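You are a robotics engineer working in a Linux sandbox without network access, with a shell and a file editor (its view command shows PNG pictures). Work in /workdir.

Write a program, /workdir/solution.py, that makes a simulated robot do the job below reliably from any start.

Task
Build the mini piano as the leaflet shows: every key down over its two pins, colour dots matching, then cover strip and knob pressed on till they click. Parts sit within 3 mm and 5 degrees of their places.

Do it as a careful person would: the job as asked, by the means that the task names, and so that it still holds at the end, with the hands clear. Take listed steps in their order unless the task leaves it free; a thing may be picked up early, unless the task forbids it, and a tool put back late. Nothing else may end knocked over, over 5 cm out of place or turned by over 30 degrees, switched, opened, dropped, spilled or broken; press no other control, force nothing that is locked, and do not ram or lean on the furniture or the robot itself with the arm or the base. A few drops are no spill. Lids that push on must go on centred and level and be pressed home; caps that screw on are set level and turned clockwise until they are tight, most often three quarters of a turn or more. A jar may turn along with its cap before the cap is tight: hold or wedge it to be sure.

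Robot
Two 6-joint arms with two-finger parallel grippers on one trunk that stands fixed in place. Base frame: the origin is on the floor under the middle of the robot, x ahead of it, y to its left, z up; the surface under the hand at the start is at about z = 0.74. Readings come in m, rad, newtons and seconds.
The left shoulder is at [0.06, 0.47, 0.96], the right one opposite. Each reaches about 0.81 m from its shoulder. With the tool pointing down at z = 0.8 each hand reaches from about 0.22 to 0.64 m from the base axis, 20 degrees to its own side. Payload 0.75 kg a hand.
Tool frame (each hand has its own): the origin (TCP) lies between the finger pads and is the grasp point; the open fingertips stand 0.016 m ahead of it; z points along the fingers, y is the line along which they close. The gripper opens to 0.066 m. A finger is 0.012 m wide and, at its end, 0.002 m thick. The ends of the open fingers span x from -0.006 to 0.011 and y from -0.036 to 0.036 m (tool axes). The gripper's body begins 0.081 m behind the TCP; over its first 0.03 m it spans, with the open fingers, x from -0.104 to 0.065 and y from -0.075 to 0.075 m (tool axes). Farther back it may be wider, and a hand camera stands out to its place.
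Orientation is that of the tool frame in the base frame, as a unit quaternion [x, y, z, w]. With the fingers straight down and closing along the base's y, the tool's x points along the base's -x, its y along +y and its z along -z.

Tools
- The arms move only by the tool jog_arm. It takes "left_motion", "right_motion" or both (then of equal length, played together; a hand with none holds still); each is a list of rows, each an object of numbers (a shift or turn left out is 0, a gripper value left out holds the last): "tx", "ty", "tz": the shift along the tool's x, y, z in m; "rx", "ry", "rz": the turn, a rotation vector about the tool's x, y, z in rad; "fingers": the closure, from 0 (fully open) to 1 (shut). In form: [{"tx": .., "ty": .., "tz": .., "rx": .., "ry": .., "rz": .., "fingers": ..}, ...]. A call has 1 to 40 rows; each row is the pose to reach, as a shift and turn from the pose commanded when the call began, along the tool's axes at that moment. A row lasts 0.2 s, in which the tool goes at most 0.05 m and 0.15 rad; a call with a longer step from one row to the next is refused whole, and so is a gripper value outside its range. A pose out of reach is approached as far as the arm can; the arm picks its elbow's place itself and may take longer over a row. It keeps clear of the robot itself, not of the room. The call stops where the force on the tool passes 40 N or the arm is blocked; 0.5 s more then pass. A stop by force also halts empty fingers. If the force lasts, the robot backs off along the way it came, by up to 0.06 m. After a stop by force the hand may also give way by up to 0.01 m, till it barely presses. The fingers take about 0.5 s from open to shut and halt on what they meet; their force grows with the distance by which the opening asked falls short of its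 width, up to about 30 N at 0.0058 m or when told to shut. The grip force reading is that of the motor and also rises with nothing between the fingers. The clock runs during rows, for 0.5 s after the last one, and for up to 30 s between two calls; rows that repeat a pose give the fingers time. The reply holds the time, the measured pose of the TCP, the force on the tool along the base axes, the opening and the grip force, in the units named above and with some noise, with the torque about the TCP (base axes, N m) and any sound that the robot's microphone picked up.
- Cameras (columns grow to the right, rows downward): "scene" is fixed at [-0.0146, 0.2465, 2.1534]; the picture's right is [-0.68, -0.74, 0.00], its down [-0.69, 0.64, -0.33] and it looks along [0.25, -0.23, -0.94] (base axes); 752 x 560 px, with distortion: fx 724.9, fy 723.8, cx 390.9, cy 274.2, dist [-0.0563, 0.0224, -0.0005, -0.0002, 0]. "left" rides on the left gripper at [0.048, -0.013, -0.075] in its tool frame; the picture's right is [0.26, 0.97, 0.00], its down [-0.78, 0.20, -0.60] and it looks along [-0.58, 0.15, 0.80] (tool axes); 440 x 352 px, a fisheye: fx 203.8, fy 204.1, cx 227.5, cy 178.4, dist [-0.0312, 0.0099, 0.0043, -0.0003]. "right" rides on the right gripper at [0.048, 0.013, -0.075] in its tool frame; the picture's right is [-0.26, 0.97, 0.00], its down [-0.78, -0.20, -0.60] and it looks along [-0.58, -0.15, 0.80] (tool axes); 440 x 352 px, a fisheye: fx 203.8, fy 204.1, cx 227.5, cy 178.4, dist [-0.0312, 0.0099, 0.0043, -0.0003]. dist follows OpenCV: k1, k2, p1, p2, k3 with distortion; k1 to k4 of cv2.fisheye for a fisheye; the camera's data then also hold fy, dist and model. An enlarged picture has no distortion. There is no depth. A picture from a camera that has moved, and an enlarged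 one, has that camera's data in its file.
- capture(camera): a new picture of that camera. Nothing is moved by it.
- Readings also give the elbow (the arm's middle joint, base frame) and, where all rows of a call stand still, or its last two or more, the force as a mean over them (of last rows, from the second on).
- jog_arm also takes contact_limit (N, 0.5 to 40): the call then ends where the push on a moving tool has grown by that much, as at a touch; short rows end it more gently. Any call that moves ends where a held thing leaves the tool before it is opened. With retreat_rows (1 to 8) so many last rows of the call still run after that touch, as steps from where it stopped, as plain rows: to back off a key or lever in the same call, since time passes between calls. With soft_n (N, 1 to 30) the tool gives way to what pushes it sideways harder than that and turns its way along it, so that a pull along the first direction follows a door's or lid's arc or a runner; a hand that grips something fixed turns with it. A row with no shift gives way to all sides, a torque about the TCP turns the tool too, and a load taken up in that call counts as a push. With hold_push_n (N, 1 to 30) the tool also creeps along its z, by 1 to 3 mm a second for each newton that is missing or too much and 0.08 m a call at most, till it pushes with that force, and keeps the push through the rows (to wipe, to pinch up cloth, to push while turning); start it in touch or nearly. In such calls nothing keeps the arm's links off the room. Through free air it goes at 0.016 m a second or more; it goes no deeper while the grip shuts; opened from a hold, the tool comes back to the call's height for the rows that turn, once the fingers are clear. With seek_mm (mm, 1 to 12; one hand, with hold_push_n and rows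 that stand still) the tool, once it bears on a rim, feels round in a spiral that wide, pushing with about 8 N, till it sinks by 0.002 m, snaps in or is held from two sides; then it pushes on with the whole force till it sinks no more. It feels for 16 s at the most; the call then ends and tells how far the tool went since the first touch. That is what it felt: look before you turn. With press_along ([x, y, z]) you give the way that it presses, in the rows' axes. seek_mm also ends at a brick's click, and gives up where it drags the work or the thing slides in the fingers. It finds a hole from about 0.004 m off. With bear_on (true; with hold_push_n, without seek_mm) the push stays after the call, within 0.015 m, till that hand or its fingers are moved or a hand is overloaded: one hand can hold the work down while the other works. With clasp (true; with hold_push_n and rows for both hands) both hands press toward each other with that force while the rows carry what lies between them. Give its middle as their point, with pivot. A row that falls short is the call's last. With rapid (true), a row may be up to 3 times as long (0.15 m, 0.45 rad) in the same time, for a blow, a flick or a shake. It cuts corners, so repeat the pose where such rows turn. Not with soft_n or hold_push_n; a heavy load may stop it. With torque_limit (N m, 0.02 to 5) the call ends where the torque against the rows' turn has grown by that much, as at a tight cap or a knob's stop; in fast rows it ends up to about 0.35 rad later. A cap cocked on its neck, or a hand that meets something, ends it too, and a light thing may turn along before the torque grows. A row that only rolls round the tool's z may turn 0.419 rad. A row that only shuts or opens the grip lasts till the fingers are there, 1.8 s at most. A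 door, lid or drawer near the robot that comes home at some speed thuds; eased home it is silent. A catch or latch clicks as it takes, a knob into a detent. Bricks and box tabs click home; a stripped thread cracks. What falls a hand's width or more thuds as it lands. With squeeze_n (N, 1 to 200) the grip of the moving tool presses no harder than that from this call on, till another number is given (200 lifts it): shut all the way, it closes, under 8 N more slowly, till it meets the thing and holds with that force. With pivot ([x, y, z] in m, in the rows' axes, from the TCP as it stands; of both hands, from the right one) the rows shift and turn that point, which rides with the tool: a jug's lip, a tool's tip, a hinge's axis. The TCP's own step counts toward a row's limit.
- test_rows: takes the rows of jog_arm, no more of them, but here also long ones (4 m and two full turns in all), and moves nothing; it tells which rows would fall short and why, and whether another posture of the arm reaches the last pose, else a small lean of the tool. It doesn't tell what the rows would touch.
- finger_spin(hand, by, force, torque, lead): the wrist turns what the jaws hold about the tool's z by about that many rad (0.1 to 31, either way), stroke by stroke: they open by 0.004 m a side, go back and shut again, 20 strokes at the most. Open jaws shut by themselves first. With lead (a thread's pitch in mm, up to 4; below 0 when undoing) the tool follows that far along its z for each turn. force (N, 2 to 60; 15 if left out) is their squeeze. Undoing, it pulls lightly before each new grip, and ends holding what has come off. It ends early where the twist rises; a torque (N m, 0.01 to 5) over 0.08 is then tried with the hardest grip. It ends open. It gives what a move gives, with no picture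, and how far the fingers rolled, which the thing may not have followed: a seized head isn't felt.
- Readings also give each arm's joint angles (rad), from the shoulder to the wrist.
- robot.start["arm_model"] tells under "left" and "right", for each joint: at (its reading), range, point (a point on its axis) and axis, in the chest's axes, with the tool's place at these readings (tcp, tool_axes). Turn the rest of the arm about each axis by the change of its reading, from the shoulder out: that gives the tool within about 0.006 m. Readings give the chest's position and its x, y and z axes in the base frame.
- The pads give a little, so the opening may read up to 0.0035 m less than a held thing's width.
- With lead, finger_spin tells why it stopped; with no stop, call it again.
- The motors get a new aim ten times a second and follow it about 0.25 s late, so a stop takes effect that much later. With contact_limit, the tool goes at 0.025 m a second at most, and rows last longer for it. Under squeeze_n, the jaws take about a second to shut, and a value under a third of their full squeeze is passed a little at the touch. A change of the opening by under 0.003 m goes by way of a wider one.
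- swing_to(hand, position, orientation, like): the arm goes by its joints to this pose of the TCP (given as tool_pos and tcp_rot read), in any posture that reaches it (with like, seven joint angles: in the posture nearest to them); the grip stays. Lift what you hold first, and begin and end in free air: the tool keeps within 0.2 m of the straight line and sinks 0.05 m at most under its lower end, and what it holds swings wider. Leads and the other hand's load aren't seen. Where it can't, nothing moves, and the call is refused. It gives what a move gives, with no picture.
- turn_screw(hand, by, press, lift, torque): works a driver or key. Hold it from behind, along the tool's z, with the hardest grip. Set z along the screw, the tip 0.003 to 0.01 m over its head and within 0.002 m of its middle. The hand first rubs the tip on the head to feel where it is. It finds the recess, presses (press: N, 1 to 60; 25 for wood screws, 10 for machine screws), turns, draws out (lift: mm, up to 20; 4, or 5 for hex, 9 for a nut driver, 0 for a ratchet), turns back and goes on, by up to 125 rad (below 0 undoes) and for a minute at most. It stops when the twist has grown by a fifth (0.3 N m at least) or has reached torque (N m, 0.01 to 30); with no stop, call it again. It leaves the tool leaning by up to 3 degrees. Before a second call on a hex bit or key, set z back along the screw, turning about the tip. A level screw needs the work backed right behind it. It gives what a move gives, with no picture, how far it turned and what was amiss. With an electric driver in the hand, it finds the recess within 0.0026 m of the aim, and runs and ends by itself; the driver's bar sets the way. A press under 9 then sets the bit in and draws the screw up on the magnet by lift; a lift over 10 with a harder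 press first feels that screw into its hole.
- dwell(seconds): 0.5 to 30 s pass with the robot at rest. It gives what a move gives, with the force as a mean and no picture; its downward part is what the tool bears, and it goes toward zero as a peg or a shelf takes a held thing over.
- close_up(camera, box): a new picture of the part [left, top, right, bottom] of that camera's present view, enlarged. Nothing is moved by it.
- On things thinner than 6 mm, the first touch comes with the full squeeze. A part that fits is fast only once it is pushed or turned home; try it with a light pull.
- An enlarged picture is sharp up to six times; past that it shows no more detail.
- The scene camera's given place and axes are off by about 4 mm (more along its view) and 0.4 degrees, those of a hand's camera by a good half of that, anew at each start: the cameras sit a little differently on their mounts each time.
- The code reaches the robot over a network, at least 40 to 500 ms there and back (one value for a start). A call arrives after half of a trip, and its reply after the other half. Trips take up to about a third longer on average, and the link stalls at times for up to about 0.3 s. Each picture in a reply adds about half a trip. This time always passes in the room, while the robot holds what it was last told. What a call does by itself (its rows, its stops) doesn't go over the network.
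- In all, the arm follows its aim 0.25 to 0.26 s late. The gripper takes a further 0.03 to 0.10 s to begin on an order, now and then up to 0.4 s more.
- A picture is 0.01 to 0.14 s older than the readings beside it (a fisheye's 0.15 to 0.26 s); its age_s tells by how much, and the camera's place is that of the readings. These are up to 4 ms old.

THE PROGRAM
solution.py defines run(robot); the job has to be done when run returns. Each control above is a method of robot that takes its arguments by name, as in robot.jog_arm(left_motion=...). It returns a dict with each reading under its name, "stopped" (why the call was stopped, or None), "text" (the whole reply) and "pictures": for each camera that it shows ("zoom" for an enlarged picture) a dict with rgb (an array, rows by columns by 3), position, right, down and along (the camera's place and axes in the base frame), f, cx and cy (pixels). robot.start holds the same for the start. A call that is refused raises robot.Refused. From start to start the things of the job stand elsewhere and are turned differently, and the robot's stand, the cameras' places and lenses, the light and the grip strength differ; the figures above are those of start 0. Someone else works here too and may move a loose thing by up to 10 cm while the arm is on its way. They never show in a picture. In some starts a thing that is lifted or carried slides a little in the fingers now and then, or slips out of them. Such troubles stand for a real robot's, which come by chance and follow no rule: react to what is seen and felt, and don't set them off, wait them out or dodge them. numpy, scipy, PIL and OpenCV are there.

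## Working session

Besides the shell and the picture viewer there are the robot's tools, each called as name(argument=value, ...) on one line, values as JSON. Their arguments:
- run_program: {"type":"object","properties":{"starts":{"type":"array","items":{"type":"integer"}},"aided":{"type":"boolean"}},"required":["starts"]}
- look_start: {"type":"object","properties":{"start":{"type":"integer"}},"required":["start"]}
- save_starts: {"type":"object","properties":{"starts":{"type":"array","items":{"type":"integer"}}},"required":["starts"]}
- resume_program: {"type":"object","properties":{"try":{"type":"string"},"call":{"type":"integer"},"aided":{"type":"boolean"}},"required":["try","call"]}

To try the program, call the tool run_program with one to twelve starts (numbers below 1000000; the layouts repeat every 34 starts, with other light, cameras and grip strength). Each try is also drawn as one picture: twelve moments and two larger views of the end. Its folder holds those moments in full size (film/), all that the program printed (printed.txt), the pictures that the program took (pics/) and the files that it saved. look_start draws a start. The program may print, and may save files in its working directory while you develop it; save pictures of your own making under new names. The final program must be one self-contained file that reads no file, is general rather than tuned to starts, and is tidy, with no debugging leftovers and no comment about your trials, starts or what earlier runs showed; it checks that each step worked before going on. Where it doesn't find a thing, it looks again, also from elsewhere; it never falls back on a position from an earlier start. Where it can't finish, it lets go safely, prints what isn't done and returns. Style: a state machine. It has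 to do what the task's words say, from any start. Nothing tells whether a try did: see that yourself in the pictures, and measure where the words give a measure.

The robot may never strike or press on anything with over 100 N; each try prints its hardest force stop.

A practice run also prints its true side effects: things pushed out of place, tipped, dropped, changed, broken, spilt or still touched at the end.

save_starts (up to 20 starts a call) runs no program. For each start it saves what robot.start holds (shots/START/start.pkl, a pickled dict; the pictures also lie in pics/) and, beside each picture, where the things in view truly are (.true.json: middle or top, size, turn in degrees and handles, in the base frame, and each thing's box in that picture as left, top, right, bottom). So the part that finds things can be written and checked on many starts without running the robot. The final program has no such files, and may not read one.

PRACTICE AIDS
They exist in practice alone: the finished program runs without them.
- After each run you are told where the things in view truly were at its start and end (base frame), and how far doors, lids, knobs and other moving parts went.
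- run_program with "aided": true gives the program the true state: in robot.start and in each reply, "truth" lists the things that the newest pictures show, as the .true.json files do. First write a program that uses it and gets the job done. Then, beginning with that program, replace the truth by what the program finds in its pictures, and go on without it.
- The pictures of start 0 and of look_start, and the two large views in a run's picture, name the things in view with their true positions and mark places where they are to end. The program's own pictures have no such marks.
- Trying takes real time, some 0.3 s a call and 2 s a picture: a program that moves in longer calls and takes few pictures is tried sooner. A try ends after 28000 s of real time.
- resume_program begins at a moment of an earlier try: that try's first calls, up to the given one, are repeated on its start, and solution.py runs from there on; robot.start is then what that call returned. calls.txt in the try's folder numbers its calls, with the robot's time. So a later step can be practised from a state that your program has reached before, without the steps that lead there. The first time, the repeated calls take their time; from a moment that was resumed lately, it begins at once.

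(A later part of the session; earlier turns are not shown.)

```bash
cd /workdir && cat src/30_shapes.py src/35_parts.py src/40_tracker.py
```

```text
# ---------------------------------------------------------------- outline models

EDGE = np.dtype([('point', float, 3), ('along', float, 3), ('face', float, 3), ('beyond', float, 3),
                 ('colour', float, 3), ('radius', float), ('trust', float)])
BRIGHT = np.ones(3) / 3
RED = np.array([1.0, -0.7, -0.3])
FELT = np.array([-1.6, 2.0, -0.4])
STEEL = np.array([1.0, -0.2, 0.3])
ANY = np.zeros(3)


class Shape:
    """Edge points and convex solids of a thing. Its methods take millimetres.

    An edge runs anticlockwise round its face. It is used where that face looks at
    the camera and the face beyond it does not. `colour` weighs the change of red,
    green and blue from outside to inside (ANY takes every change); `radius` rounds the edge.
    """

    def __init__(self):
        self.edges = np.zeros(0, EDGE)
        self.solids = []

    def add(self, points, along, colour, face=0, beyond=0, radius=0):
        new = np.zeros(len(points), EDGE)
        for name, value in zip(EDGE.names, (points * MM, along, face, beyond, colour, radius * MM, 1)):
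            new[name] = value
        self.edges = np.concatenate([self.edges, new])

    def line(self, a, b, colour, step=5, **kind):
        a, b = np.array(a, float), np.array(b, float)
        count = max(2, round(np.linalg.norm(b - a) / step))
        self.add(a + (b - a) * (np.arange(count)[:, None] + 0.5) / count, unit(b - a), colour, **kind)

    def top(self, corners, colour, step):
        for a, b in zip(corners, np.roll(corners, -1, 0)):
            if np.linalg.norm(b - a) > 3:
                self.line(a, b, colour, step, face=UP)

    def foot(self, corners, colour, step):
        for a, b in zip(corners, np.roll(corners, -1, 0)):
            self.line(b, a, colour, step, face=np.cross(unit(b - a), UP))

    def ring(self, centre, radius, colour, count):
        R = about(2, np.arange(count) * 2 * np.pi / count)
        self.add(centre + radius * R[..., 0], R[..., 1], colour, face=UP)

    def rod(self, x, y, low, high, radius, colour, step=3):
        self.line((x, y, low), (x, y, high), colour, step, radius=radius)
        self.line((x, y, high), (x, y, low), colour, step, radius=radius)

    def solid(self, corners):
        self.solids.append(np.unique(ConvexHull(np.array(corners) * MM).equations.round(7), axis=0))

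    def block(self, low, high, colour, step=5, floor=True, radius=0):
        """The silhouette and solid between two level outlines."""
        faces = [high] + [[low[i - 1], low[i], high[i], high[i - 1]] for i in range(len(low))]
        normals = {}
        for face in faces + [low[::-1]] * floor:
            normal = unit(np.cross(face, np.roll(face, -1, 0)).sum(0).astype(float))
            normals.update({(face[i - 1], face[i]): normal for i in range(len(face))})
        for (a, b), normal in normals.items():
            if (b, a) in normals:
                self.line(a, b, colour, step, face=normal, beyond=normals[b, a], radius=radius)
        self.solid(low + high)

    def join(self, other, T, trust=1.0):
        """A new shape: this one, and another at pose T."""
        edges = other.edges.copy()
        edges['point'] = apply(T, edges['point'])
        for name in ('along', 'face', 'beyond'):
            edges[name] = edges[name] @ T[:3, :3].T
        edges['trust'] *= trust
        both = Shape()
        both.edges = np.concatenate([self.edges, edges])
        both.solids = self.solids + other.solids_at(T)
        return both

    def solids_at(self, T):
        back = inverse(T)
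        return [planes @ back for planes in self.solids]


def rectangle(x0, x1, y0, y1, z):
    return [(x0, y0, z), (x1, y0, z), (x1, y1, z), (x0, y1, z)]


def box(x0, x1, y0, y1, z0, z1):
    return rectangle(x0, x1, y0, y1, z0), rectangle(x0, x1, y0, y1, z1)


# The frame's axes: x from the key fronts to the rear pins (x = 0), y toward the knob, z from the table.
DOTS = {'red': (180, 55, 50), 'orange': (225, 128, 52), 'yellow': (225, 190, 48), 'green': (68, 140, 68),
        'teal': (58, 152, 152), 'blue': (58, 75, 155), 'purple': (130, 65, 148), 'pink': (210, 112, 138)}
HUES = unit(np.array([np.subtract(rgb, np.mean(rgb)) for rgb in DOTS.values()]))
HEAD_Y = 82.25 - 23.5 * np.arange(8)
SLOT_WIDTH = np.array([70.5 / 5] * 5 + [94 / 7] * 7 + [23.5])
SLOT_Y = 94 - np.cumsum(SLOT_WIDTH) + SLOT_WIDTH / 2
WHITE_SLOTS, BLACK_SLOTS = [0, 2, 4, 5, 7, 9, 11, 12], [1, 3, 6, 8, 10]
RAIL_Z, CHEEK_Z, KEY_HEIGHT, KEY_GAP = 19.6, 46.0, 16.0, 1.2
STUDS, SHAFT = [(4, 104), (4, -104)], (-89, 119)
COVER_LIP = 9.0


def frame_shape():
    shape = Shape()
    for y, hue in zip(HEAD_Y, HUES):
        for side in (1, -1):
            x, edge = -130.8 + side * 4.5, y + side * 8
            shape.line((x, y - side * 5.5, 25.3), (x, y + side * 5.5, 25.3), hue, 3, face=UP)
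            shape.line((-130.8 + side * 2.5, edge, 25.3), (-130.8 - side * 2.5, edge, 25.3), hue, 2, face=UP)
    for x in (0, -65, -103):
        for side in (1, -1):
            shape.line((x + side * 8.9, -side * 90, RAIL_Z), (x + side * 8.9, side * 90, RAIL_Z),
                       FELT, 9, face=UP, beyond=(side, 0, 0))
    for y0, y1 in ((95.8, 141.9), (-111.8, -95.8)):
        shape.block(*box(-134.2, 21.2, y0 + 2.7, y1 - 2.7, 15, CHEEK_Z - 2.7), RED, 6, False, 2.7)
        shape.solid(sum(box(-136.4, 23.4, y0 + 0.5, y1 - 0.5, 0, CHEEK_Z - 0.5), []))
    for x, side in ((24, 1), (15.1, -1)):
        shape.line((x, -side * 92, 35.5), (x, side * 92, 35.5), RED, 8, face=UP, beyond=(side, 0, 0))
    shape.solid(sum(box(15.1, 24, -96, 96, 0, 35.5), []))
    shape.solid(sum(box(-135.8, -125.8, -96, 96, 0, 25.1), []))
    for y in SLOT_Y:
        shape.rod(0, y, RAIL_Z + 2, RAIL_Z + 12, 1.93, STEEL)
    for x, y in [(-65, y) for y in SLOT_Y[BLACK_SLOTS]] + [(-103, y) for y in HEAD_Y]:
        shape.rod(x, y, RAIL_Z + 1, RAIL_Z + 4, 1.93, STEEL)
    for x, y in STUDS + [SHAFT]:
        shape.rod(x, y, CHEEK_Z + 1, CHEEK_Z + 6, 2.95, -RED, 1.7)
    return shape


def head_offset(index):
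    return HEAD_Y[index] - SLOT_Y[WHITE_SLOTS[index]]


def white_shape(index):
    """A white key; its origin lies under the rear hole."""
    shape, middle = Shape(), head_offset(index)
    tail, head = (SLOT_WIDTH[WHITE_SLOTS[index]] - KEY_GAP) / 2, (23.5 - KEY_GAP) / 2
    corners = np.array([(-123, middle - head), (-83.1, middle - head), (-83.1, -tail), (12, -tail),
                        (12, tail), (-83.1, tail), (-83.1, middle + head), (-123, middle + head)])
    shape.top(np.c_[corners, [KEY_HEIGHT] * 8], BRIGHT, 4)
    shape.ring((-109, middle, KEY_HEIGHT), 8, HUES[index] - BRIGHT / 2, 20)
    shape.ring((0, 0, KEY_HEIGHT), 2.55, -BRIGHT, 8)
    shape.solid(sum(box(-123, -83.1, middle - head, middle + head, 0, KEY_HEIGHT), []))
    shape.solid(sum(box(-83.1, 12, -tail, tail, 0, KEY_HEIGHT), []))
    return shape


def black_shape():
    """A black key; its origin lies under the rear hole. Its gloss may be darker or brighter than the ground."""
    shape, cap = Shape(), rectangle(-77, -20.4, -4.95, 4.95, 27)
    shape.top(cap, ANY, 2.5)
    for a, b in (((-20, -6), (12, -6)), ((12, -6), (12, 6)), ((12, 6), (-20, 6))):
        shape.line((*a, KEY_HEIGHT), (*b, KEY_HEIGHT), ANY, 2, face=UP)
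    shape.line((-82, 6, KEY_HEIGHT), (-82, -6, KEY_HEIGHT), ANY, 2, face=(-0.91, 0, 0.41))
    shape.foot(rectangle(-82, 12, -6, 6, 0), -BRIGHT, 4)
    shape.ring((0, 0, KEY_HEIGHT), 2.7, -BRIGHT, 12)
    shape.solid(sum(box(-82, 12, -6, 6, 0, KEY_HEIGHT), []))
    shape.solid(rectangle(-82, -20.4, -6, 6, KEY_HEIGHT) + cap)
    return shape


def cover_shape():
    shape = Shape()
    shape.top(rectangle(-21, 21, -112, 112, 18), ANY, 3.5)
    for side in (1, -1):
        shape.line((21 * side, 90 * side, 0), (21 * side, -90 * side, 0), RED, 8, face=(side, 0, 0))
        shape.ring((0, 104 * side, 18), 3.3, -BRIGHT, 14)
    shape.solid(sum(box(-21, 21, -112, 112, COVER_LIP, 18), []))
    shape.solid(sum(box(-21, 21, -94, 94, 0, COVER_LIP), []))
    return shape


def knob_shape():
    shape = Shape()
    shape.ring((0, 0, 18), 7.9, BRIGHT, 32)
    shape.rod(0, 0, 2, 14, 10.8, -BRIGHT, 1.5)
    shape.solid([(10.3 * np.cos(a), 10.3 * np.sin(a), z) for a in np.arange(8) * np.pi / 4 for z in (0, 17)])
    return shape


def fingertip_shape(opening):
    """The fingertips' silhouettes, as the hand's own camera sees them."""
    shape, half = Shape(), opening / 2 / MM
    for side in (1, -1):
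        for ends in (((-12, half + 1.9, -20), (-5.2, half, 0)), ((-5.2, half, 0), (5.2, half, 0)),
                     ((5.2, half + 0.8, 0), (9.2, half + 10.2, -20))):
            shape.line(*(np.array(ends) * (1, side, 1))[::-side], -BRIGHT, 1.2)
    return shape


def finger_shape(opening):
    """Solids that hold the fingers."""
    shape, half = Shape(), opening / 2 / MM
    for side in (1, -1):
        for sections in (((-5.7, 5.7, -0.2, 1.8, 0.3), (-19, 14, 2, 20, -38)),
                         ((-18, 13, 2, 20, -36), (-24, 25, 2, 28, -49), (-38, 32, 2, 40, -68),
                          (-38, 32, 2, 60, -90))):
            shape.solid([(x, side * (half + y), z) for section in sections for x, y, z in rectangle(*section)])
    return shape
# ---------------------------------------------------------------- parts

class Part:
    """A loose part. `seat` is its place in the frame, `holes` what must meet the pins."""

    def __init__(self, name, shape, seat, holes, width, height):
        self.name, self.shape, self.seat = name, shape, seat
        self.holes = np.array(holes, float) * MM
        self.width, self.height = width * MM, height * MM
        self.pose = None


def place_mm(x, y, z):
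    return shift(x * MM, y * MM, z * MM)


def make_parts():
    black = black_shape()
    parts = [Part('black key', black, place_mm(0, SLOT_Y[slot], RAIL_Z), [(0, 0, 0), (-65, 0, 0)], 12, 27)
             for slot in BLACK_SLOTS]
    parts += [Part(colour + ' key', white_shape(i), place_mm(0, SLOT_Y[WHITE_SLOTS[i]], RAIL_Z),
                   [(0, 0, 0), (-103, head_offset(i), 0)], 23.5 - KEY_GAP, KEY_HEIGHT)
              for i, colour in enumerate(DOTS)]
    parts.append(Part('cover strip', cover_shape(), place_mm(STUDS[0][0], 0, CHEEK_Z - COVER_LIP),
                      [(0, y, COVER_LIP) for _, y in STUDS], 42, 18))
    parts.append(Part('knob', knob_shape(), place_mm(*SHAFT, CHEEK_Z), [(0, 0, 0)], 22, 18))
    return parts
# ---------------------------------------------------------------- fitting outlines to a picture

def hidden(points, eye, solids):
    ray = unit(eye - points)
    points = points + 1.2 * MM * ray
    length = np.linalg.norm(eye - points, axis=1)
    blocked = np.zeros(len(points), bool)
    for planes in solids:
        rate = ray @ planes[:, :3].T + 1e-12
        reach = -(points @ planes[:, :3].T + planes[:, 3]) / rate
        blocked |= np.where(rate < 0, reach, 0).max(1).clip(0) < np.where(rate > 0, reach, 9).min(1).clip(0, length)
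    return blocked


def seen_edges(view, shape, T, covers=()):
    """The edges in sight with the thing at T in the camera: the edges, their points, and outward steps."""
    edges, eye = shape.edges, inverse(T)[:3, 3]
    ray = unit(eye - edges['point'])
    outward = unit(np.cross(edges['along'], ray))
    points = edges['point'] + edges['radius'][:, None] * outward
    facing = lambda name: (edges[name] * ray).sum(1)
    keep = ((facing('face') > 0.25) | ~edges['face'].any(1)) & (facing('beyond') < 0.04)
    keep &= (np.abs(facing('along')) < 0.93) & view.shows(view.pixels(apply(T, points)))
    edges, points, outward = edges[keep], points[keep], outward[keep]
    keep = ~hidden(points + 0.4 * MM * outward, eye, shape.solids)
    for side in (2, -2):
        inside = apply(T, points + side * outward * np.linalg.norm(eye - points, axis=1)[:, None] / view.f[0])
        keep &= ~hidden(inside, np.zeros(3), covers)
    return edges[keep], points[keep], outward[keep]


def edge_pixels(view, T, edges, points, outward):
    """Pixels of edge points, and the outward normals there."""
    uv = view.pixels(apply(T, points))
    normal = unit(view.pixels(apply(T, points + 1e-4 * edges['along'])) - uv)[:, ::-1] * (-1, 1)
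    side = ((view.pixels(apply(T, points + 1e-4 * outward)) - uv) * normal).sum(1)
    return uv, normal * np.sign(side)[:, None]


def weigh(change, colour):
    return np.where(colour.any(-1), (change * colour).sum(-1), 0.6 * np.linalg.norm(change, axis=-1))


def find_edges(view, uv, normal, colour, reach):
    """Offsets along the normals to the best step of the right colour, and how clear each is."""
    steps = np.arange(-2 * int(reach + 2), 2 * int(reach + 2) + 1) * 0.5
    strip = sample(view.smooth, uv[:, None] + normal[:, None] * steps[:, None])
    drop, level = weigh(strip[:, :-4] - strip[:, 4:], colour[:, None]), strip.max(2)
    contrast = (drop / (level[:, :-4] / 2 + level[:, 4:] / 2 + 12))[:, 1:-1]
    contrast = contrast * ((drop[:, 1:-1] >= drop[:, :-2]) & (drop[:, 1:-1] > drop[:, 2:]))
    steps = steps[3:-3]
    best = (np.minimum(contrast, 0.4) * np.exp(-(steps / reach) ** 2)).argmax(1)
    row = np.arange(len(best))
    a, b, c = (drop[row, best + i] for i in range(3))
    offset = steps[best] + np.clip(0.25 * (a - c) / np.minimum(a - 2 * b + c, -1e-6), -0.5, 0.5)
    return offset, np.clip((contrast[row, best] - 0.04) / 0.12, 0, 1)


class Fit:
    """The pose T of a shape in a camera, refined from a guess.

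    `spread` tells how far, along the shape's axes, it may lie from `prior`.
    `share` is the part of the visible outline that the picture bears out.
    """

    def __init__(self, view, shape, T, covers=(), spread=(0.03,) * 3 + (0.2,) * 3,
                 reaches=(6, 4, 2.5, 2), prior=None):
        prior = T if prior is None else prior
        stiffness = np.diag(np.array(spread, float) ** -2)
        self.T, self.share, self.count, self.information = T, 0.0, 0, np.zeros((6, 6))
        for reach in reaches:
            edges, points, outward = seen_edges(view, shape, self.T, covers)
            if len(edges) < 8:
                self.share = 0.0
                return
            uv, normal = edge_pixels(view, self.T, edges, points, outward)
            offset, clarity = find_edges(view, uv, normal, edges['colour'], reach)
            J = np.stack([((view.pixels(apply(nudge(self.T, step), points)) - uv) * normal).sum(1)
                          for step in np.eye(6) * 1e-5], 1) / 1e-5
            pull, twist = stiffness @ twist_between(prior, self.T), np.zeros(6)
            for scale in (1, 0.6, 0.4, 0.3):
                weight = edges['trust'] * clarity / (1 + ((offset - J @ twist) / scale / reach) ** 2) ** 2 / 0.6 ** 2
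                self.information = J.T @ (J * weight[:, None])
                twist = np.linalg.solve(self.information + stiffness, J.T @ (weight * offset) - pull)
            self.T = nudge(self.T, twist)
            self.matched = (np.abs(offset - J @ twist) < 1) & (clarity > 0.2)
            self.uv, self.edges = uv + normal * (J @ twist)[:, None], edges
            self.share, self.count = self.matched.mean(), self.matched.sum()


def best_guess(view, shape, T, guesses, covers=()):
    """Of many poses near T, the one whose outline has the most contrast."""
    seen = seen_edges(view, shape, T, covers)
    if len(seen[0]) < 8:
        return T
    edges, points, outward = (array[::len(array) // 150 + 1] for array in seen)
    _, normal = edge_pixels(view, T, edges, points, outward)
    image = cv2.GaussianBlur(view.smooth, (0, 0), 1.3)
    image /= image.max(2, keepdims=True) / 2 + 40
    scores = []
    for some in np.array_split(guesses, len(guesses) // 1000 + 1):
        uv = view.pixels(apply(some, points))
        change = weigh(sample(image, uv - 2 * normal) - sample(image, uv + 2 * normal), edges['colour'])
        scores.append(change.clip(-0.3, 0.3) @ edges['trust'])
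    return guesses[np.concatenate(scores).argmax()]


def grid(*axes):
    return np.stack(np.meshgrid(*axes, indexing='ij'), -1).reshape(-1, len(axes))
```

```bash
cd /workdir && cat src/50_arm.py && cat tails/rec.py tails/aid.py tails/t2.py tails/t3.py
```

```text
# ---------------------------------------------------------------- arms

JOINTS = [0, 1, 3, 4, 5, 6]
UPPER_ARM = np.array([0.0595, 0.0, 0.3])
FOREARM = np.array([0.0, 0.0, 0.3])
WRIST_TO_TCP = 0.1998
TCP_TO_TIP = shift(0.002, 0.0, 0.016)
FULL_OPENING = 0.066
JOINT_STEP = np.array([0.08, 0.05, 0.06, 0.14, 0.14, 0.14])
ROW_NAMES = ('tx', 'ty', 'tz', 'rx', 'ry', 'rz')


def forward(q):
    """TCP poses relative to the shoulder."""
    q = np.moveaxis(np.asarray(q, float), -1, 0)
    upper = about(2, q[0]) @ about(1, q[1])
    fore = upper @ about(1, q[2])
    R = fore @ about(2, q[3]) @ about(1, q[4]) @ about(2, q[5])
    return pose(R, upper @ UPPER_ARM + fore @ FOREARM + R[..., 2] * WRIST_TO_TCP)


def backward(T):
    """Elbow-up joint angles for TCP poses relative to the shoulder; nan out of reach."""
    x, y, z = np.moveaxis(T[..., :3, 3] - T[..., :3, 2] * WRIST_TO_TCP, -1, 0)
    a, b, crank = np.linalg.norm(UPPER_ARM), FOREARM[2], np.arctan2(UPPER_ARM[0], UPPER_ARM[2])
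    with np.errstate(invalid='ignore'):
        bend = np.arccos((x * x + y * y + z * z - a * a - b * b) / (2 * a * b))
    q0 = np.arctan2(y, x)
    q1 = np.arctan2(np.hypot(x, y), z) - np.arctan2(b * np.sin(bend), a + b * np.cos(bend)) - crank
    q2 = bend + crank
    W = about(1, -q1 - q2) @ about(2, -q0) @ T[..., :3, :3]
    return np.stack([q0, q1, q2, np.arctan2(W[..., 1, 2], W[..., 0, 2]),
                     np.arccos(np.clip(W[..., 2, 2], -1, 1)),
                     np.arctan2(W[..., 2, 1], -W[..., 2, 0])], -1)


def route(start, end, pace):
    """Postures, one a row, that take the TCP round the shoulder at an even rate of climb."""
    def at(share):
        q = start + (end - start) * share[:, None]
        T = forward(q)
        polar = np.array([(np.hypot(x, y), np.arctan2(y, x), z) for x, y, z in forward([start, end])[:, :3, 3]])
        radius, angle, z = (polar[0] + (polar[1] - polar[0]) * share[:, None]).T
        T[:, :3, 3] = np.c_[radius * np.cos(angle), radius * np.sin(angle), z]
        change = wrap(backward(T) - q)
        return q + change if np.all(np.abs(change) < 0.6) else q

    share = np.linspace(0, 1, 17)
    q = at(share)
    T = forward(q)
    steps = np.array([twist_between(a, b) for a, b in zip(T, T[1:])])
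    rows = np.max([np.abs(np.diff(q, axis=0) / JOINT_STEP).max(1),
                   np.linalg.norm(steps[:, :3], axis=1) / pace,
                   np.linalg.norm(steps[:, 3:], axis=1) / 0.12], 0)
    rows = np.r_[0, np.cumsum(rows + 1e-9)]
    count = int(rows[-1]) + 2
    ease = np.minimum(1, 0.55 * np.minimum(np.arange(1, count + 1), np.arange(count, 0, -1)))
    return at(np.interp(np.r_[0, np.cumsum(ease)] / ease.sum() * rows[-1], rows, share))


def joint_play(q):
    """Sag of the soft joints under gravity, and half the width of their dead band."""
    reach = np.hypot(*forward(q)[:2, 3])
    fore = reach - (about(1, q[1]) @ UPPER_ARM)[0]
    sag = np.array([0, 2 + 44 * reach, 13 - 28 * fore, 0, 0, 0])
    band = np.array([2.4, 9 + 24 * reach, 1 + 28 * fore, 3, 4.5, 4.5])
    return sag * 1e-3, band * 1e-3


class Arm:
    """One arm. Its poses are those of the point between the fingertips.

    `errors` holds what the readings are off by: six joint angles and the shoulder's place.
    """

    def __init__(self, robot, side):
        self.robot, self.side = robot, side
        model = robot.start['arm_model'][side]
        mirror = np.sign(model['axis'][0][2])
        self.signs = np.array([mirror, 1, 1, mirror, 1, mirror])
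        chest = pose(np.array(robot.start['chest axes']).T, robot.start['chest position'])
        self.shoulder = chest @ shift(*model['point'][1])
        self.limits = np.array(model['range'])[JOINTS]
        tcp = self.shoulder @ forward(np.array(model['at'])[JOINTS] * self.signs)
        self.given_mount = inverse(tcp) @ View(robot.start['pictures'][side]).T
        self.mount = inverse(TCP_TO_TIP) @ self.given_mount
        self.errors = np.zeros(9)
        self.doubt = np.diag([0.025, 0.02, 0.02, 0.05, 0.04, 0.05, 0.008, 0.008, 0.004]) ** 2
        self.extra_lag = np.zeros((3, 6))
        self.read(robot.start)
        self.command, self.command_known = self.q.copy(), False

    def read(self, reply):
        self.reply = reply
        self.q = np.array(reply[self.side + '_joint angles'])[JOINTS] * self.signs
        self.opening = reply[self.side + '_grip_width']

    def tip(self, q=None, errors=None):
        q = self.q if q is None else q
        errors = self.errors if errors is None else errors
        return shift(*errors[6:]) @ self.shoulder @ forward(q + errors[:6]) @ TCP_TO_TIP

    def camera(self):
        return self.tip() @ self.mount

    def solve(self, T):
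        base = shift(*self.errors[6:]) @ self.shoulder
        return wrap(backward(inverse(base) @ T @ inverse(TCP_TO_TIP)) - self.errors[:6])

    def allows(self, q, margin=0.0):
        """Whether postures keep off the joints' ends, the straight elbow and the straight wrist."""
        low = np.maximum(self.limits[:, 0] + 0.03, [-1.6, -9, 0.42, -1.7, 0.2, -9])
        high = np.minimum(self.limits[:, 1] - 0.03, [1.6, 9, 2.8, 1.7, 9, 9])
        return np.all((q > low + margin) & (q < high - margin), -1)

    def look(self):
        return View(self.robot.capture(camera=self.side)['pictures'][self.side])

    def finger_solids(self):
        return finger_shape(self.opening).solids_at(inverse(self.mount))

    def calibrate(self, fit, true_pose):
        """Corrects `errors` by a fit of something whose pose is known."""
        noise = np.linalg.inv(fit.information + np.eye(6)) + np.diag([1 * MM] * 3 + [0.004] * 3) ** 2
        miss = lambda errors: twist_between(true_pose, self.tip(errors=errors) @ self.mount @ fit.T)
        errors = self.errors
        for _ in range(3):
            J = np.stack([miss(errors + step) - miss(errors - step) for step in np.eye(9) * 1e-4], 1) / 2e-4
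            gain = self.doubt @ J.T @ np.linalg.inv(J @ self.doubt @ J.T + noise)
            errors = self.errors - gain @ (miss(errors) + J @ (self.errors - errors))
        self.errors, self.doubt = errors, self.doubt - gain @ J @ self.doubt

    def send(self, commands, opening=None, **options):
        """Plays joint commands, one a row. Returns whether they ran to their end."""
        for first in range(0, len(commands), 40):
            some, origin = commands[first:first + 40], forward(self.command)
            rows = [dict(zip(ROW_NAMES, twist_between(origin, T).tolist())) for T in forward(some)]
            if opening is not None:
                rows[0]['fingers'] = float(np.clip(1 - opening / FULL_OPENING, 0, 1))
            self.read(self.robot.jog_arm(**{self.side + '_motion': rows}, **options))
            if self.reply['stopped']:
                self.command, self.command_known = self.q.copy(), False
                return False
            self.command = np.array(some[-1])
        return True

    def set_fingers(self, opening, **options):
        self.send([self.command], opening, **options)

    def settle_command(self):
        """An absolute order, in free air, after which the commanded pose is known."""
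        q = self.q - joint_play(self.q)[0]
        T = self.shoulder @ forward(q)
        self.read(self.robot.swing_to(hand=self.side, position=T[:3, 3].tolist(),
                                      orientation=Rotation.from_matrix(T[:3, :3]).as_quat().tolist(),
                                      like=np.insert(q * self.signs, 2, 0).tolist()))
        self.command, self.command_known = q, not self.reply['stopped']

    def move_joints(self, goal, pace=0.04, exact=True, free=True, opening=None):
        """Moves with each joint's command led by its sag and dead band, and ends inside the band."""
        path = route(self.q, goal, pace)
        ways = np.sign(np.gradient(path, axis=0)).astype(int) * (np.ptp(path, axis=0) > 0.8e-3)
        joints, commands = np.arange(6), []
        for q, way in zip(path, ways):
            sag, band = joint_play(q)
            commands.append(q - sag + way * band - self.extra_lag[way, joints])
        if exact:
            commands += [commands[-1]] * 2 + [goal - sag - self.extra_lag[0]]
        if not self.send(commands, opening):
            return False
        if exact and free:
            moved = (np.abs(goal - path[0]) > 3e-3) & (way != 0)
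            miss = np.clip(self.q - goal, -8e-3, 8e-3) * moved
            self.extra_lag += 0.15 * miss
            self.extra_lag[way, joints] += 0.2 * miss
        return True

    def move(self, T, **how):
        goal = self.solve(T)
        if not self.allows(goal):
            raise Trouble('a pose is out of the %s arm\'s reach' % self.side)
        for slowness in (1, 2, 4):
            if self.move_joints(goal, **{**how, 'pace': how.get('pace', 0.04) / slowness}):
                return
        raise Trouble('the %s arm was stopped: %s' % (self.side, self.reply['stopped']))
import pickle,time
np.set_printoptions(precision=1,suppress=True,linewidth=200)
class Rec:
    def __init__(s,robot): s.robot=robot;s.log=[];s.start=robot.start;s.Refused=robot.Refused
    def __getattr__(s,n):
        def f(**k):
            r=getattr(s.robot,n)(**k); s.log.append((n,k,r)); return r
        return f
    def save(s,name='log.pkl'): pickle.dump((s.start,s.log),open(name,'wb'))
def run(robot):
    robot=Rec(robot)
    try: test(robot)
    except Exception:
        import traceback; print(''.join(traceback.format_exc().splitlines(True)[-7:]))
    robot.save()
def truth_pose(t):
    yaw=np.radians(t['yaw']+90);n=t['name']
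    T=upright(t['centre'][0],t['centre'][1],yaw)
    if n=='piano frame': return T@shift(.0565,-.015)
    if n.startswith('black'): return T@shift(.035)
    if 'dot' in n: return T@shift(.0555,-head_offset(list(DOTS).index(n.split('-')[0]))*MM)
    return T
FITS=[]
_init=Fit.__init__
def _logged(s,view,shape,T,covers=(),*a,**k):
    _init(s,view,shape,T,covers,*a,**k)
    if hasattr(s,'uv'): FITS.append((getattr(view,'index',-1),s.uv.astype(np.float32),s.matched,s.T,s.share))
Fit.__init__=_logged
_look=Arm.look
def _look2(s):
    v=_look(s);v.index=len(s.robot.log)-1;return v
Arm.look=_look2
def _save(s,name='log.pkl'): pickle.dump((s.start,s.log),open(name,'wb'));pickle.dump(FITS,open('fits.pkl','wb'))
Rec.save=_save
def idx(A): return '[%d]'%(len(A.robot.log)-1)
def calibrate(A,F,FS):
    for k,(yaw,lean) in enumerate([(np.pi,0),(np.pi/2,0),(-.2,.3),(-np.pi/2,-.1)]):
        c=apply(F,[-.056,.015,0]);h=np.array([np.cos(yaw),np.sin(yaw),0])
        A.move(hand_down(c+h*(.02-lean*.12)+[0,0,.16],yaw,lean));v=A.look()
        if k==0:
            f=Fit(v,fingertip_shape(A.opening),inverse(A.mount),spread=[.004]*3+[.002]*3,reaches=(9,6,4,2.5,2));print('fingers',twist_between(inverse(A.mount),f.T)*1e3,f.share);A.mount=inverse(f.T)
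        T=inverse(A.camera())@F;cov=A.finger_solids()
        mid=unit(apply(T,[-.056,.015,.02]));a=unit(np.cross(mid,[0,1,0]));b=np.cross(mid,a);g=np.arange(-32,33,2.5)/204
        R=Rotation.from_rotvec(grid(g,g,np.arange(-3,4)*.035)@np.array([a,b,mid])).as_matrix()
        T=best_guess(v,FS,T,pose(R)@T,cov);f=Fit(v,FS,T,cov,reaches=(8,5,3,2,2))
        print(idx(A),'frame',twist_between(F,A.camera()@f.T)*1e3,round(f.share,2));A.calibrate(f,F)
    print('errors',A.errors*1e3)
def locate(A,p,span=0):
    v=A.look();C=inverse(A.camera());T=C@p.pose;cov=A.finger_solids()
    if span:
        g=np.arange(-span,span+1e-4,.0015);G=grid(g,g,np.arange(-2,3)*.03);mid=shift(*p.shape.edges['point'].mean(0)[:2])
        T=best_guess(v,p.shape,T,T@mid@upright(*G.T,0)@inverse(mid),cov)
    f=Fit(v,p.shape,T,cov,spread=[.005,.005,.002,.006,.006,.05]);new=A.camera()@f.T
    print(idx(A),'locate',twist_between(p.pose,new)*1e3,round(f.share,2));p.pose=new
def in_hand(A,p,v,spread=(.002,.001,.002,.02,.03,.02)):
    f=Fit(v,p.shape,inverse(A.mount)@p.held,A.finger_solids(),spread=spread);new=A.mount@f.T
    d=twist_between(p.held,new)*1e3;p.held=new;return f,d
def pick(A,p,grip):
    A.set_fingers(.066)
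    A.move(shift(z=.06)@p.pose@grip);locate(A,p,.012)
    clear=p.height-grip[2,3]+.008
    A.move(shift(z=clear)@p.pose@grip,opening=min(.066,p.width+.02));locate(A,p)
    A.move(p.pose@grip,pace=.006);locate(A,p);print('  at grip',twist_between(grip,inverse(p.pose)@A.tip())*1e3)
    p.held=inverse(A.tip())@p.pose
    A.set_fingers(0,squeeze_n=SQ);print('  opening',A.opening,A.reply[A.side+'_grip_force'],A.reply['stopped'])
    A.move(shift(z=.05)@A.tip(),pace=.012);f,d=in_hand(A,p,A.look());print(idx(A),'held',d,round(f.share,2),A.opening)
def raised(A,z):
    T=A.tip();T[2,3]=max(T[2,3],z);A.move(T,exact=False)
def measure(A,p,S):
    v=A.look();f,d=in_hand(A,p,v)
    g=Fit(v,S.shape,inverse(A.camera())@S.F,A.finger_solids()+p.shape.solids_at(f.T),spread=[.002]*3+[.01]*3);F=A.camera()@g.T
    e=(apply(inverse(p.seat)@inverse(F)@A.tip()@p.held,p.holes)-p.holes)*1e3
    print(idx(A),'err',e.ravel(),'slip',d,round(f.share,2),'F',twist_between(S.F,F)*1e3,round(g.share,2),g.count);S.F=F;return e
def place(A,p,S,heights):
    for h in heights:
        for k in range(3):
            A.move(S.F@shift(z=h*MM)@p.seat@inverse(p.held),pace=.04 if h>40 else .005,free=h>20);e=measure(A,p,S)
            if h>40 or h==heights[-1] or abs(e[:,:2]).max()<.7: break
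    A.set_fingers(p.width+.005);A.move(shift(z=.03)@A.tip(),pace=.008);A.set_fingers(.066)
    v=A.look();g=Fit(v,S.shape,inverse(A.camera())@S.F,A.finger_solids()+p.shape.solids_at(inverse(A.camera())@S.F@p.seat),spread=[.002]*3+[.01]*3)
    f=Fit(v,p.shape,g.T@p.seat,A.finger_solids()+S.shape.solids_at(g.T),spread=[.002,.002,.004,.03,.05,.02])
    print(idx(A),'SEATED',p.name,twist_between(g.T@p.seat,f.T)*1e3,round(f.share,2),round(g.share,2));S.shape=S.shape.join(p.shape,p.seat,.3)
SQ=20
def test(robot):
    A=Arm(robot,'right');L=Arm(robot,'left');A.settle_command();L.settle_command()
    L.move(hand_down((.3,.45,1.0),np.pi),exact=False);A.move(hand_down((.3,-.62,1.0),np.pi),exact=False)
    tr=robot.start['truth'];P=make_parts()
    class S: F=truth_pose([t for t in tr if t['name']=='piano frame'][0]);shape=frame_shape()
    calibrate(A,S.F,S.shape)
    near=lambda x,y:truth_pose(min(tr,key=lambda t:np.hypot(t['centre'][0]-x,t['centre'][1]-y)))
    for p,xy,yaw,lean in ((P[0],(.378,-.544),np.pi,-.1),(P[1],(.42,-.336),0,.3),(P[6],(.525,-.488),np.pi,-.1),(P[12],(.31,-.352),0,.3)):
        p.pose=near(*xy);black=p.name[0]=='b' and p.width<.015
        grip=hand_down((-.045 if black else -.094,0 if black else p.holes[1,1],.009+.0052*abs(lean)),yaw,lean)
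        raised(A,.86);pick(A,p,grip);raised(A,.86);place(A,p,S,(60,27,13,2) if black else (60,31,18.5,9))
    raised(A,.9)
def idx(A): return '[%d]'%(len(A.robot.log)-1)
def calibrate(A,F,FS):
    for k,(yaw,lean) in enumerate([(np.pi,0),(np.pi/2,0),(-.2,.3),(-np.pi/2,-.1)]):
        c=apply(F,[-.056,.015,0]);h=np.array([np.cos(yaw),np.sin(yaw),0])
        A.move(hand_down(c+h*(.02-lean*.12)+[0,0,.16],yaw,lean));v=A.look()
        if k==0:
            f=Fit(v,fingertip_shape(A.opening),inverse(A.mount),spread=[.004]*3+[.002]*3,reaches=(9,6,4,2.5,2));print('fingers',twist_between(inverse(A.mount),f.T)*1e3,f.share);A.mount=inverse(f.T)
        T=inverse(A.camera())@F;cov=A.finger_solids()
        mid=unit(apply(T,[-.056,.015,.02]));a=unit(np.cross(mid,[0,1,0]));b=np.cross(mid,a);g=np.arange(-32,33,2.5)/204
        R=Rotation.from_rotvec(grid(g,g,np.arange(-3,4)*.035)@np.array([a,b,mid])).as_matrix()
        T=best_guess(v,FS,T,pose(R)@T,cov);f=Fit(v,FS,T,cov,reaches=(8,5,3,2,2))
        print(idx(A),'frame',twist_between(F,A.camera()@f.T)*1e3,round(f.share,2));A.calibrate(f,F)
    print('errors',A.errors*1e3)
def locate(A,p,span=0):
    v=A.look();C=inverse(A.camera());T=C@p.pose;cov=A.finger_solids()
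    if span:
        g=np.arange(-span,span+1e-4,.0015);G=grid(g,g,np.arange(-2,3)*.03);mid=shift(*p.shape.edges['point'].mean(0)[:2])
        T=best_guess(v,p.shape,T,T@mid@upright(*G.T,0)@inverse(mid),cov)
    f=Fit(v,p.shape,T,cov,spread=[.005,.005,.002,.006,.006,.05]);new=A.camera()@f.T
    print(idx(A),'locate',twist_between(p.pose,new)*1e3,round(f.share,2));p.pose=new
def in_hand(A,p,v,spread=(.002,.001,.002,.02,.03,.02)):
    f=Fit(v,p.shape,inverse(A.mount)@p.held,A.finger_solids(),spread=spread);new=A.mount@f.T
    d=twist_between(p.held,new)*1e3;p.held=new;return f,d
def pick(A,p,grip):
    A.set_fingers(.066)
    A.move(shift(z=.06)@p.pose@grip);locate(A,p,.012)
    clear=p.height-grip[2,3]+.008
    A.move(shift(z=clear)@p.pose@grip,opening=min(.066,p.width+.02));locate(A,p)
    A.move(p.pose@grip,pace=.006);locate(A,p);print('  at grip',twist_between(grip,inverse(p.pose)@A.tip())*1e3)
    p.held=inverse(A.tip())@p.pose
    A.set_fingers(0,squeeze_n=SQ);print('  opening',A.opening,A.reply[A.side+'_grip_force'],A.reply['stopped'])
    A.move(shift(z=.05)@A.tip(),pace=.012);f,d=in_hand(A,p,A.look());print(idx(A),'held',d,round(f.share,2),A.opening)
def raised(A,z):
    T=A.tip();T[2,3]=max(T[2,3],z);A.move(T,exact=False)
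def measure(A,p,S):
    v=A.look();f,d=in_hand(A,p,v)
    g=Fit(v,S.shape,inverse(A.camera())@S.F,A.finger_solids()+p.shape.solids_at(f.T),spread=[.002]*3+[.01]*3);F=A.camera()@g.T
    e=(apply(inverse(p.seat)@inverse(F)@A.tip()@p.held,p.holes)-p.holes)*1e3
    print(idx(A),'err',e.ravel(),'slip',d,round(f.share,2),'F',twist_between(S.F,F)*1e3,round(g.share,2),g.count);S.F=F;return e
def place(A,p,S,heights):
    for h in heights:
        for k in range(3):
            A.move(S.F@shift(z=h*MM)@p.seat@inverse(p.held),pace=.04 if h>40 else .005,free=h>20);e=measure(A,p,S)
            if h>40 or h==heights[-1] or abs(e[:,:2]).max()<.7: break
    A.set_fingers(p.width+.005);A.move(shift(z=.03)@A.tip(),pace=.008);A.set_fingers(.066)
    v=A.look();g=Fit(v,S.shape,inverse(A.camera())@S.F,A.finger_solids()+p.shape.solids_at(inverse(A.camera())@S.F@p.seat),spread=[.002]*3+[.01]*3)
    f=Fit(v,p.shape,g.T@p.seat,A.finger_solids()+S.shape.solids_at(g.T),spread=[.002,.002,.004,.03,.05,.02])
    print(idx(A),'SEATED',p.name,twist_between(g.T@p.seat,f.T)*1e3,round(f.share,2),round(g.share,2));S.shape=S.shape.join(p.shape,p.seat,.3)
SQ=20
def test(robot):
    A=Arm(robot,'right');L=Arm(robot,'left');A.settle_command();L.settle_command()
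    L.move(hand_down((.3,.45,1.0),np.pi),exact=False);A.move(hand_down((.3,-.62,1.0),np.pi),exact=False)
    tr=robot.start['truth'];P=make_parts()
    class S: F=truth_pose([t for t in tr if t['name']=='piano frame'][0]);shape=frame_shape()
    calibrate(A,S.F,S.shape)
    near=lambda x,y:truth_pose(min(tr,key=lambda t:np.hypot(t['centre'][0]-x,t['centre'][1]-y)))
    def say(w):
        t=A.reply['text'];print('  ',w,A.reply['stopped'],A.reply['right_wrist_force'],[l for l in t.split('\n') if not l.startswith(('left','right','chest','t:','truth'))])
    for p,name,grip in ((P[13],'cover',hand_down((0,0,.0105),-np.pi/2,0)),(P[14],'volume',hand_down((0,0,.008),np.pi,-.42))):
        p.pose=truth_pose([t for t in tr if t['name'].startswith(name)][0])
        if name=='volume': p.pose=upright(*p.pose[:2,3],.36)
        raised(A,.86);pick(A,p,grip);raised(A,.86)
        if name=='volume': p.seat=p.seat@pose(about(2,.87))
        for h in (40,15,15,5,0,-2,-4,-6,-9,-12):
            ok=A.move_joints(A.solve(S.F@shift(z=h*MM)@p.seat@inverse(p.held)),pace=.04 if h>30 else .004,free=h>12);say(h);e=measure(A,p,S)
            if not ok or 'snap' in A.reply['text']: break
        for h in (2,5,9,14,3,0,-3,-6):
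            ok=A.move_joints(A.solve(S.F@shift(z=h*MM)@p.seat@inverse(p.held)),pace=.004,free=False);say(h);e=measure(A,p,S)
        A.set_fingers(.066);A.move(shift(z=.04)@A.tip(),pace=.008);say('up');A.look()
    raised(A,.9)
```

View /workdir/start0/pics/000_scene.png

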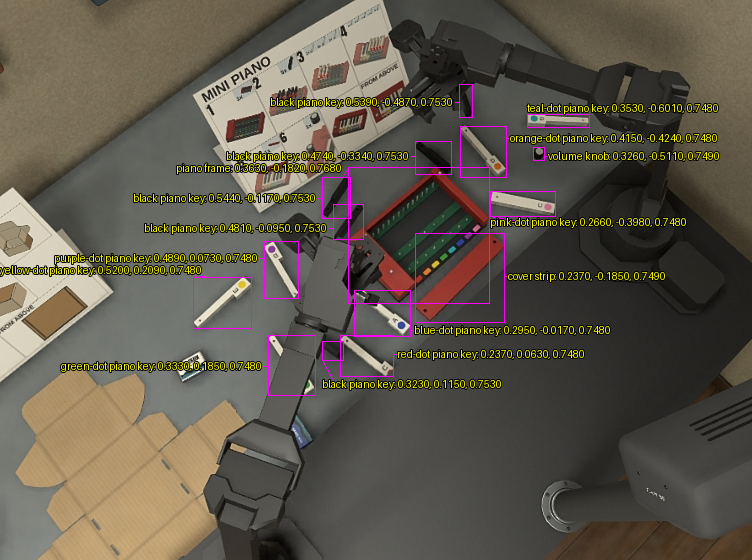

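```bash
cd /workdir && cat dev/dbg.py tmp/show.py tmp/mont.py build.py && ls shots/0 shots/0/pics runs && cat shots/0/pics/*scene.true.json | head -c 3000; echo; cat shots/0/pics/*scene.json; grep -n "def rays" -A22 dev/cam.py
```

```text
import sys,pickle; sys.path.insert(0,'/workdir/dev')
from lib import *
np.set_printoptions(precision=1,suppress=True,linewidth=200)
def draw(view,fits=(),scale=2,gain=.7,covers=()):
    im=(255*(view.rgb/255)**gain).astype(np.uint8)
    if covers:
        g=grid(np.linspace(-1.2,1.2,300),np.linspace(-1,1,250));a=np.linalg.norm(g,axis=1,keepdims=True)+1e-9;P=np.c_[g/a*np.sin(a),np.cos(a)]*.3
        uv=view.pixels(P[hidden(P,np.zeros(3),covers)]);uv=uv[view.shows(uv)].round().astype(int);im[uv[:,1],uv[:,0],2]=160
    im=cv2.resize(im,None,fx=scale,fy=scale,interpolation=cv2.INTER_CUBIC)
    for f,col in zip(fits,[(0,255,255),(0,255,0),(255,255,0)]*9):
        if not hasattr(f,'uv'): continue
        for u,ok in zip(f.uv,f.matched): cv2.circle(im,tuple(np.round(((u+.5)*scale-.5)*8).astype(int)),8,col if ok else (255,0,255),-1,cv2.LINE_AA,3)
    return im
def save(path,rgb): cv2.imwrite(path,np.ascontiguousarray(rgb[:,:,::-1]))
def tile(ims,cols):
    ims=list(ims);ims+=[0*ims[0]]*(-len(ims)%cols);return np.vstack([np.hstack(ims[i:i+cols]) for i in range(0,len(ims),cols)])
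def load(p): return pickle.load(open(p,'rb'))
import sys; sys.path.insert(0,'/workdir/dev')
from dbg import *
import glob
d=glob.glob('/workdir/runs/%s*'%sys.argv[1])[0];st,log=load(d+'/log.pkl');F=load(d+'/fits.pkl');cols=int(sys.argv[2]);scale=float(sys.argv[3]);ims=[]
for a in sys.argv[4:]:
    i=int(a.strip('r'));v=View(list(log[i][2]['pictures'].values())[0]);fs=[]
    for k,uv,m,T,sh in F:
        if k==i and 'r' not in a: fs.append(type('f',(),dict(uv=uv,matched=m)))
    im=draw(v,fs[-3:],scale);cv2.putText(im,a,(4,18),0,.6,(255,255,0),2);ims.append(im)
save('/workdir/tmp/a.png',tile(ims,cols))
import sys
from PIL import Image
out=sys.argv[1]; cols=int(sys.argv[2]); fs=sys.argv[3:]
ims=[Image.open(f).convert('RGB') for f in fs]
w=max(i.width for i in ims); h=max(i.height for i in ims)
rows=(len(ims)+cols-1)//cols
W=Image.new('RGB',(w*cols,h*rows))
for k,i in enumerate(ims): W.paste(i,((k%cols)*w,(k//cols)*h))
W.save(out)
import sys,glob
parts=[open(f).read().strip('\n') for f in sorted(glob.glob('/workdir/src/*.py'))]
text='\n\n\n'.join(parts)+'\n'
open('/workdir/dev/lib.py','w').write(text)
for t in sys.argv[1:]: text+='\n\n'+open(t).read()
open('/workdir/solution.py','w').write(text)
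compile(text,'solution.py','exec')
runs:
003_start4
004_start4
005_start2
005_start4
005_start6
006_start22
006_start4
007_start4
008_start4
008_start9
009_start4
009_start9
010_start4
011_start4
011_start9
012_start4
013_start4
014_start4
015_start4

shots/0:
pics
start.pkl

shots/0/pics:
000_left.json
000_left.png
000_left.true.json
000_right.json
000_right.png
000_right.true.json
000_scene.json
000_scene.png
000_scene.true.json
{"time_s": 0.0, "things": [{"name": "red-dot piano key", "centre": [0.237, 0.063, 0.748], "size": [0.022, 0.135, 0.016], "yaw": -82.0, "tilt": 0, "foot_top_z": [0.74, 0.756], "box": [340, 335, 393, 376]}, {"name": "orange-dot piano key", "centre": [0.415, -0.424, 0.748], "size": [0.022, 0.135, 0.016], "yaw": -96.0, "tilt": 0, "foot_top_z": [0.74, 0.756], "box": [460, 126, 506, 177]}, {"name": "yellow-dot piano key", "centre": [0.52, 0.209, 0.748], "size": [0.022, 0.135, 0.016], "yaw": 4.0, "tilt": 0, "foot_top_z": [0.74, 0.756], "box": [193, 277, 251, 328]}, {"name": "green-dot piano key", "centre": [0.333, 0.185, 0.748], "size": [0.022, 0.135, 0.016], "yaw": -98.0, "tilt": 0, "foot_top_z": [0.74, 0.756], "box": [268, 335, 315, 395]}, {"name": "teal-dot piano key", "centre": [0.353, -0.601, 0.748], "size": [0.022, 0.135, 0.016], "yaw": 135.0, "tilt": 0, "foot_top_z": [0.74, 0.756], "box": [527, 114, 589, 127]}, {"name": "blue-dot piano key", "centre": [0.295, -0.017, 0.748], "size": [0.022, 0.135, 0.016], "yaw": -82.0, "tilt": 0, "foot_top_z": [0.74, 0.756], "box": [354, 290, 410, 336]}, {"name": "purple-dot piano key", "centre": [0.489, 0.073, 0.748], "size": [0.022, 0.135, 0.016], "yaw": 79.0, "tilt": 0, "foot_top_z": [0.74, 0.756], "box": [264, 241, 298, 298]}, {"name": "pink-dot piano key", "centre": [0.266, -0.398, 0.748], "size": [0.022,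 0.135, 0.016], "yaw": -55.0, "tilt": 0, "foot_top_z": [0.74, 0.756], "box": [490, 191, 555, 216]}, {"name": "black piano key", "centre": [0.323, 0.115, 0.753], "size": [0.012, 0.094, 0.027], "yaw": -79.0, "tilt": 0, "foot_top_z": [0.74, 0.767], "box": [322, 341, 343, 360]}, {"name": "black piano key", "centre": [0.544, -0.117, 0.753], "size": [0.012, 0.094, 0.027], "yaw": 18.0, "tilt": 0, "foot_top_z": [0.74, 0.767], "box": [322, 177, 350, 218]}, {"name": "black piano key", "centre": [0.481, -0.095, 0.753], "size": [0.012, 0.094, 0.027], "yaw": -164.0, "tilt": 0, "foot_top_z": [0.74, 0.767], "box": [333, 204, 363, 239]}, {"name": "black piano key", "centre": [0.539, -0.487, 0.753], "size": [0.012, 0.094, 0.027], "yaw": -117.0, "tilt": 0, "foot_top_z": [0.74, 0.767], "box": [459, 84, 472, 117]}, {"name": "black piano key", "centre": [0.474, -0.334, 0.753], "size": [0.012, 0.094, 0.027], "yaw": -86.0, "tilt": 0, "foot_top_z": [0.74, 0.767], "box": [415, 141, 451, 174]}, {"name": "cover strip", "centre": [0.237, -0.185, 0.749], "size": [0.224, 0.042, 0.018], "yaw": -87.0, "tilt": 0, "foot_top_z": [0.74, 0.758], "box": [415, 233, 504, 322]}, {"name": "volume knob", "centre": [0.326, -0.511, 0.749], "size": [0.022, 0.022, 0.018], "yaw": 125.0, "tilt": 0, "foot_top_z": [0.74, 0.758], "box": [533, 147, 544, 160]}, {"name": "piano frame", "centre": [0.363, -0.182, 0.768], "size": [0.254, 0.161, 0.057], "yaw": -90.0, "tilt": 0, "foot_top_z": [0.74, 0.797], "box": [348, 167, 489, 303]}]}
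{"position": [-0.0146, 0.2465, 2.1534], "right": [-0.6758, -0.7371, 0.0], "down": [-0.6946, 0.6368, -0.3346], "along": [0.2466, -0.2261, -0.9424], "f": 724.9, "cx": 390.9, "cy": 274.2, "fy": 723.8, "dist": [-0.0563, 0.0224, -0.0005, -0.0002, 0], "model": "radial", "age_s": 0.047}22:    def rays(s,uv):
23-        uv=np.asarray(uv,float);a=(uv[...,0]-s.cx)/s.f;b=(uv[...,1]-s.cy)/s.fy;d=s.dist
24-        if s.model=='fisheye':
25-            r=np.hypot(a,b)+1e-12;t=r.copy()
26-            for _ in range(8): u=t*t;t=r/(1+u*(d[0]+u*(d[1]+u*(d[2]+u*d[3]))))
27-            return np.stack([np.sin(t)*a/r,np.sin(t)*b/r,np.cos(t)],-1)
28-        C=np.stack([a,b,np.ones_like(a)],-1)
29-        if s.model=='radial':
30-            for _ in range(8): C[...,:2]+=(uv-s.pix(C))/[s.f,s.fy]
31-        return C/np.linalg.norm(C,axis=-1,keepdims=True)
32-    def hit(s,uv,z,T=None):
33-        T=s.T if T is None else T
34-        d=s.rays(uv)@T[:3,:3].T
35-        return T[:3,3]+d*((z-T[2,3])/d[...,2])[...,None]
36-def load(path):
37-    p=json.load(open(path+'.json'));p['rgb']=cv2.imread(path+'.png')[:,:,::-1].copy();return View(p)
38-def save(path,rgb): cv2.imwrite(path,np.ascontiguousarray(rgb[:,:,::-1]))
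```

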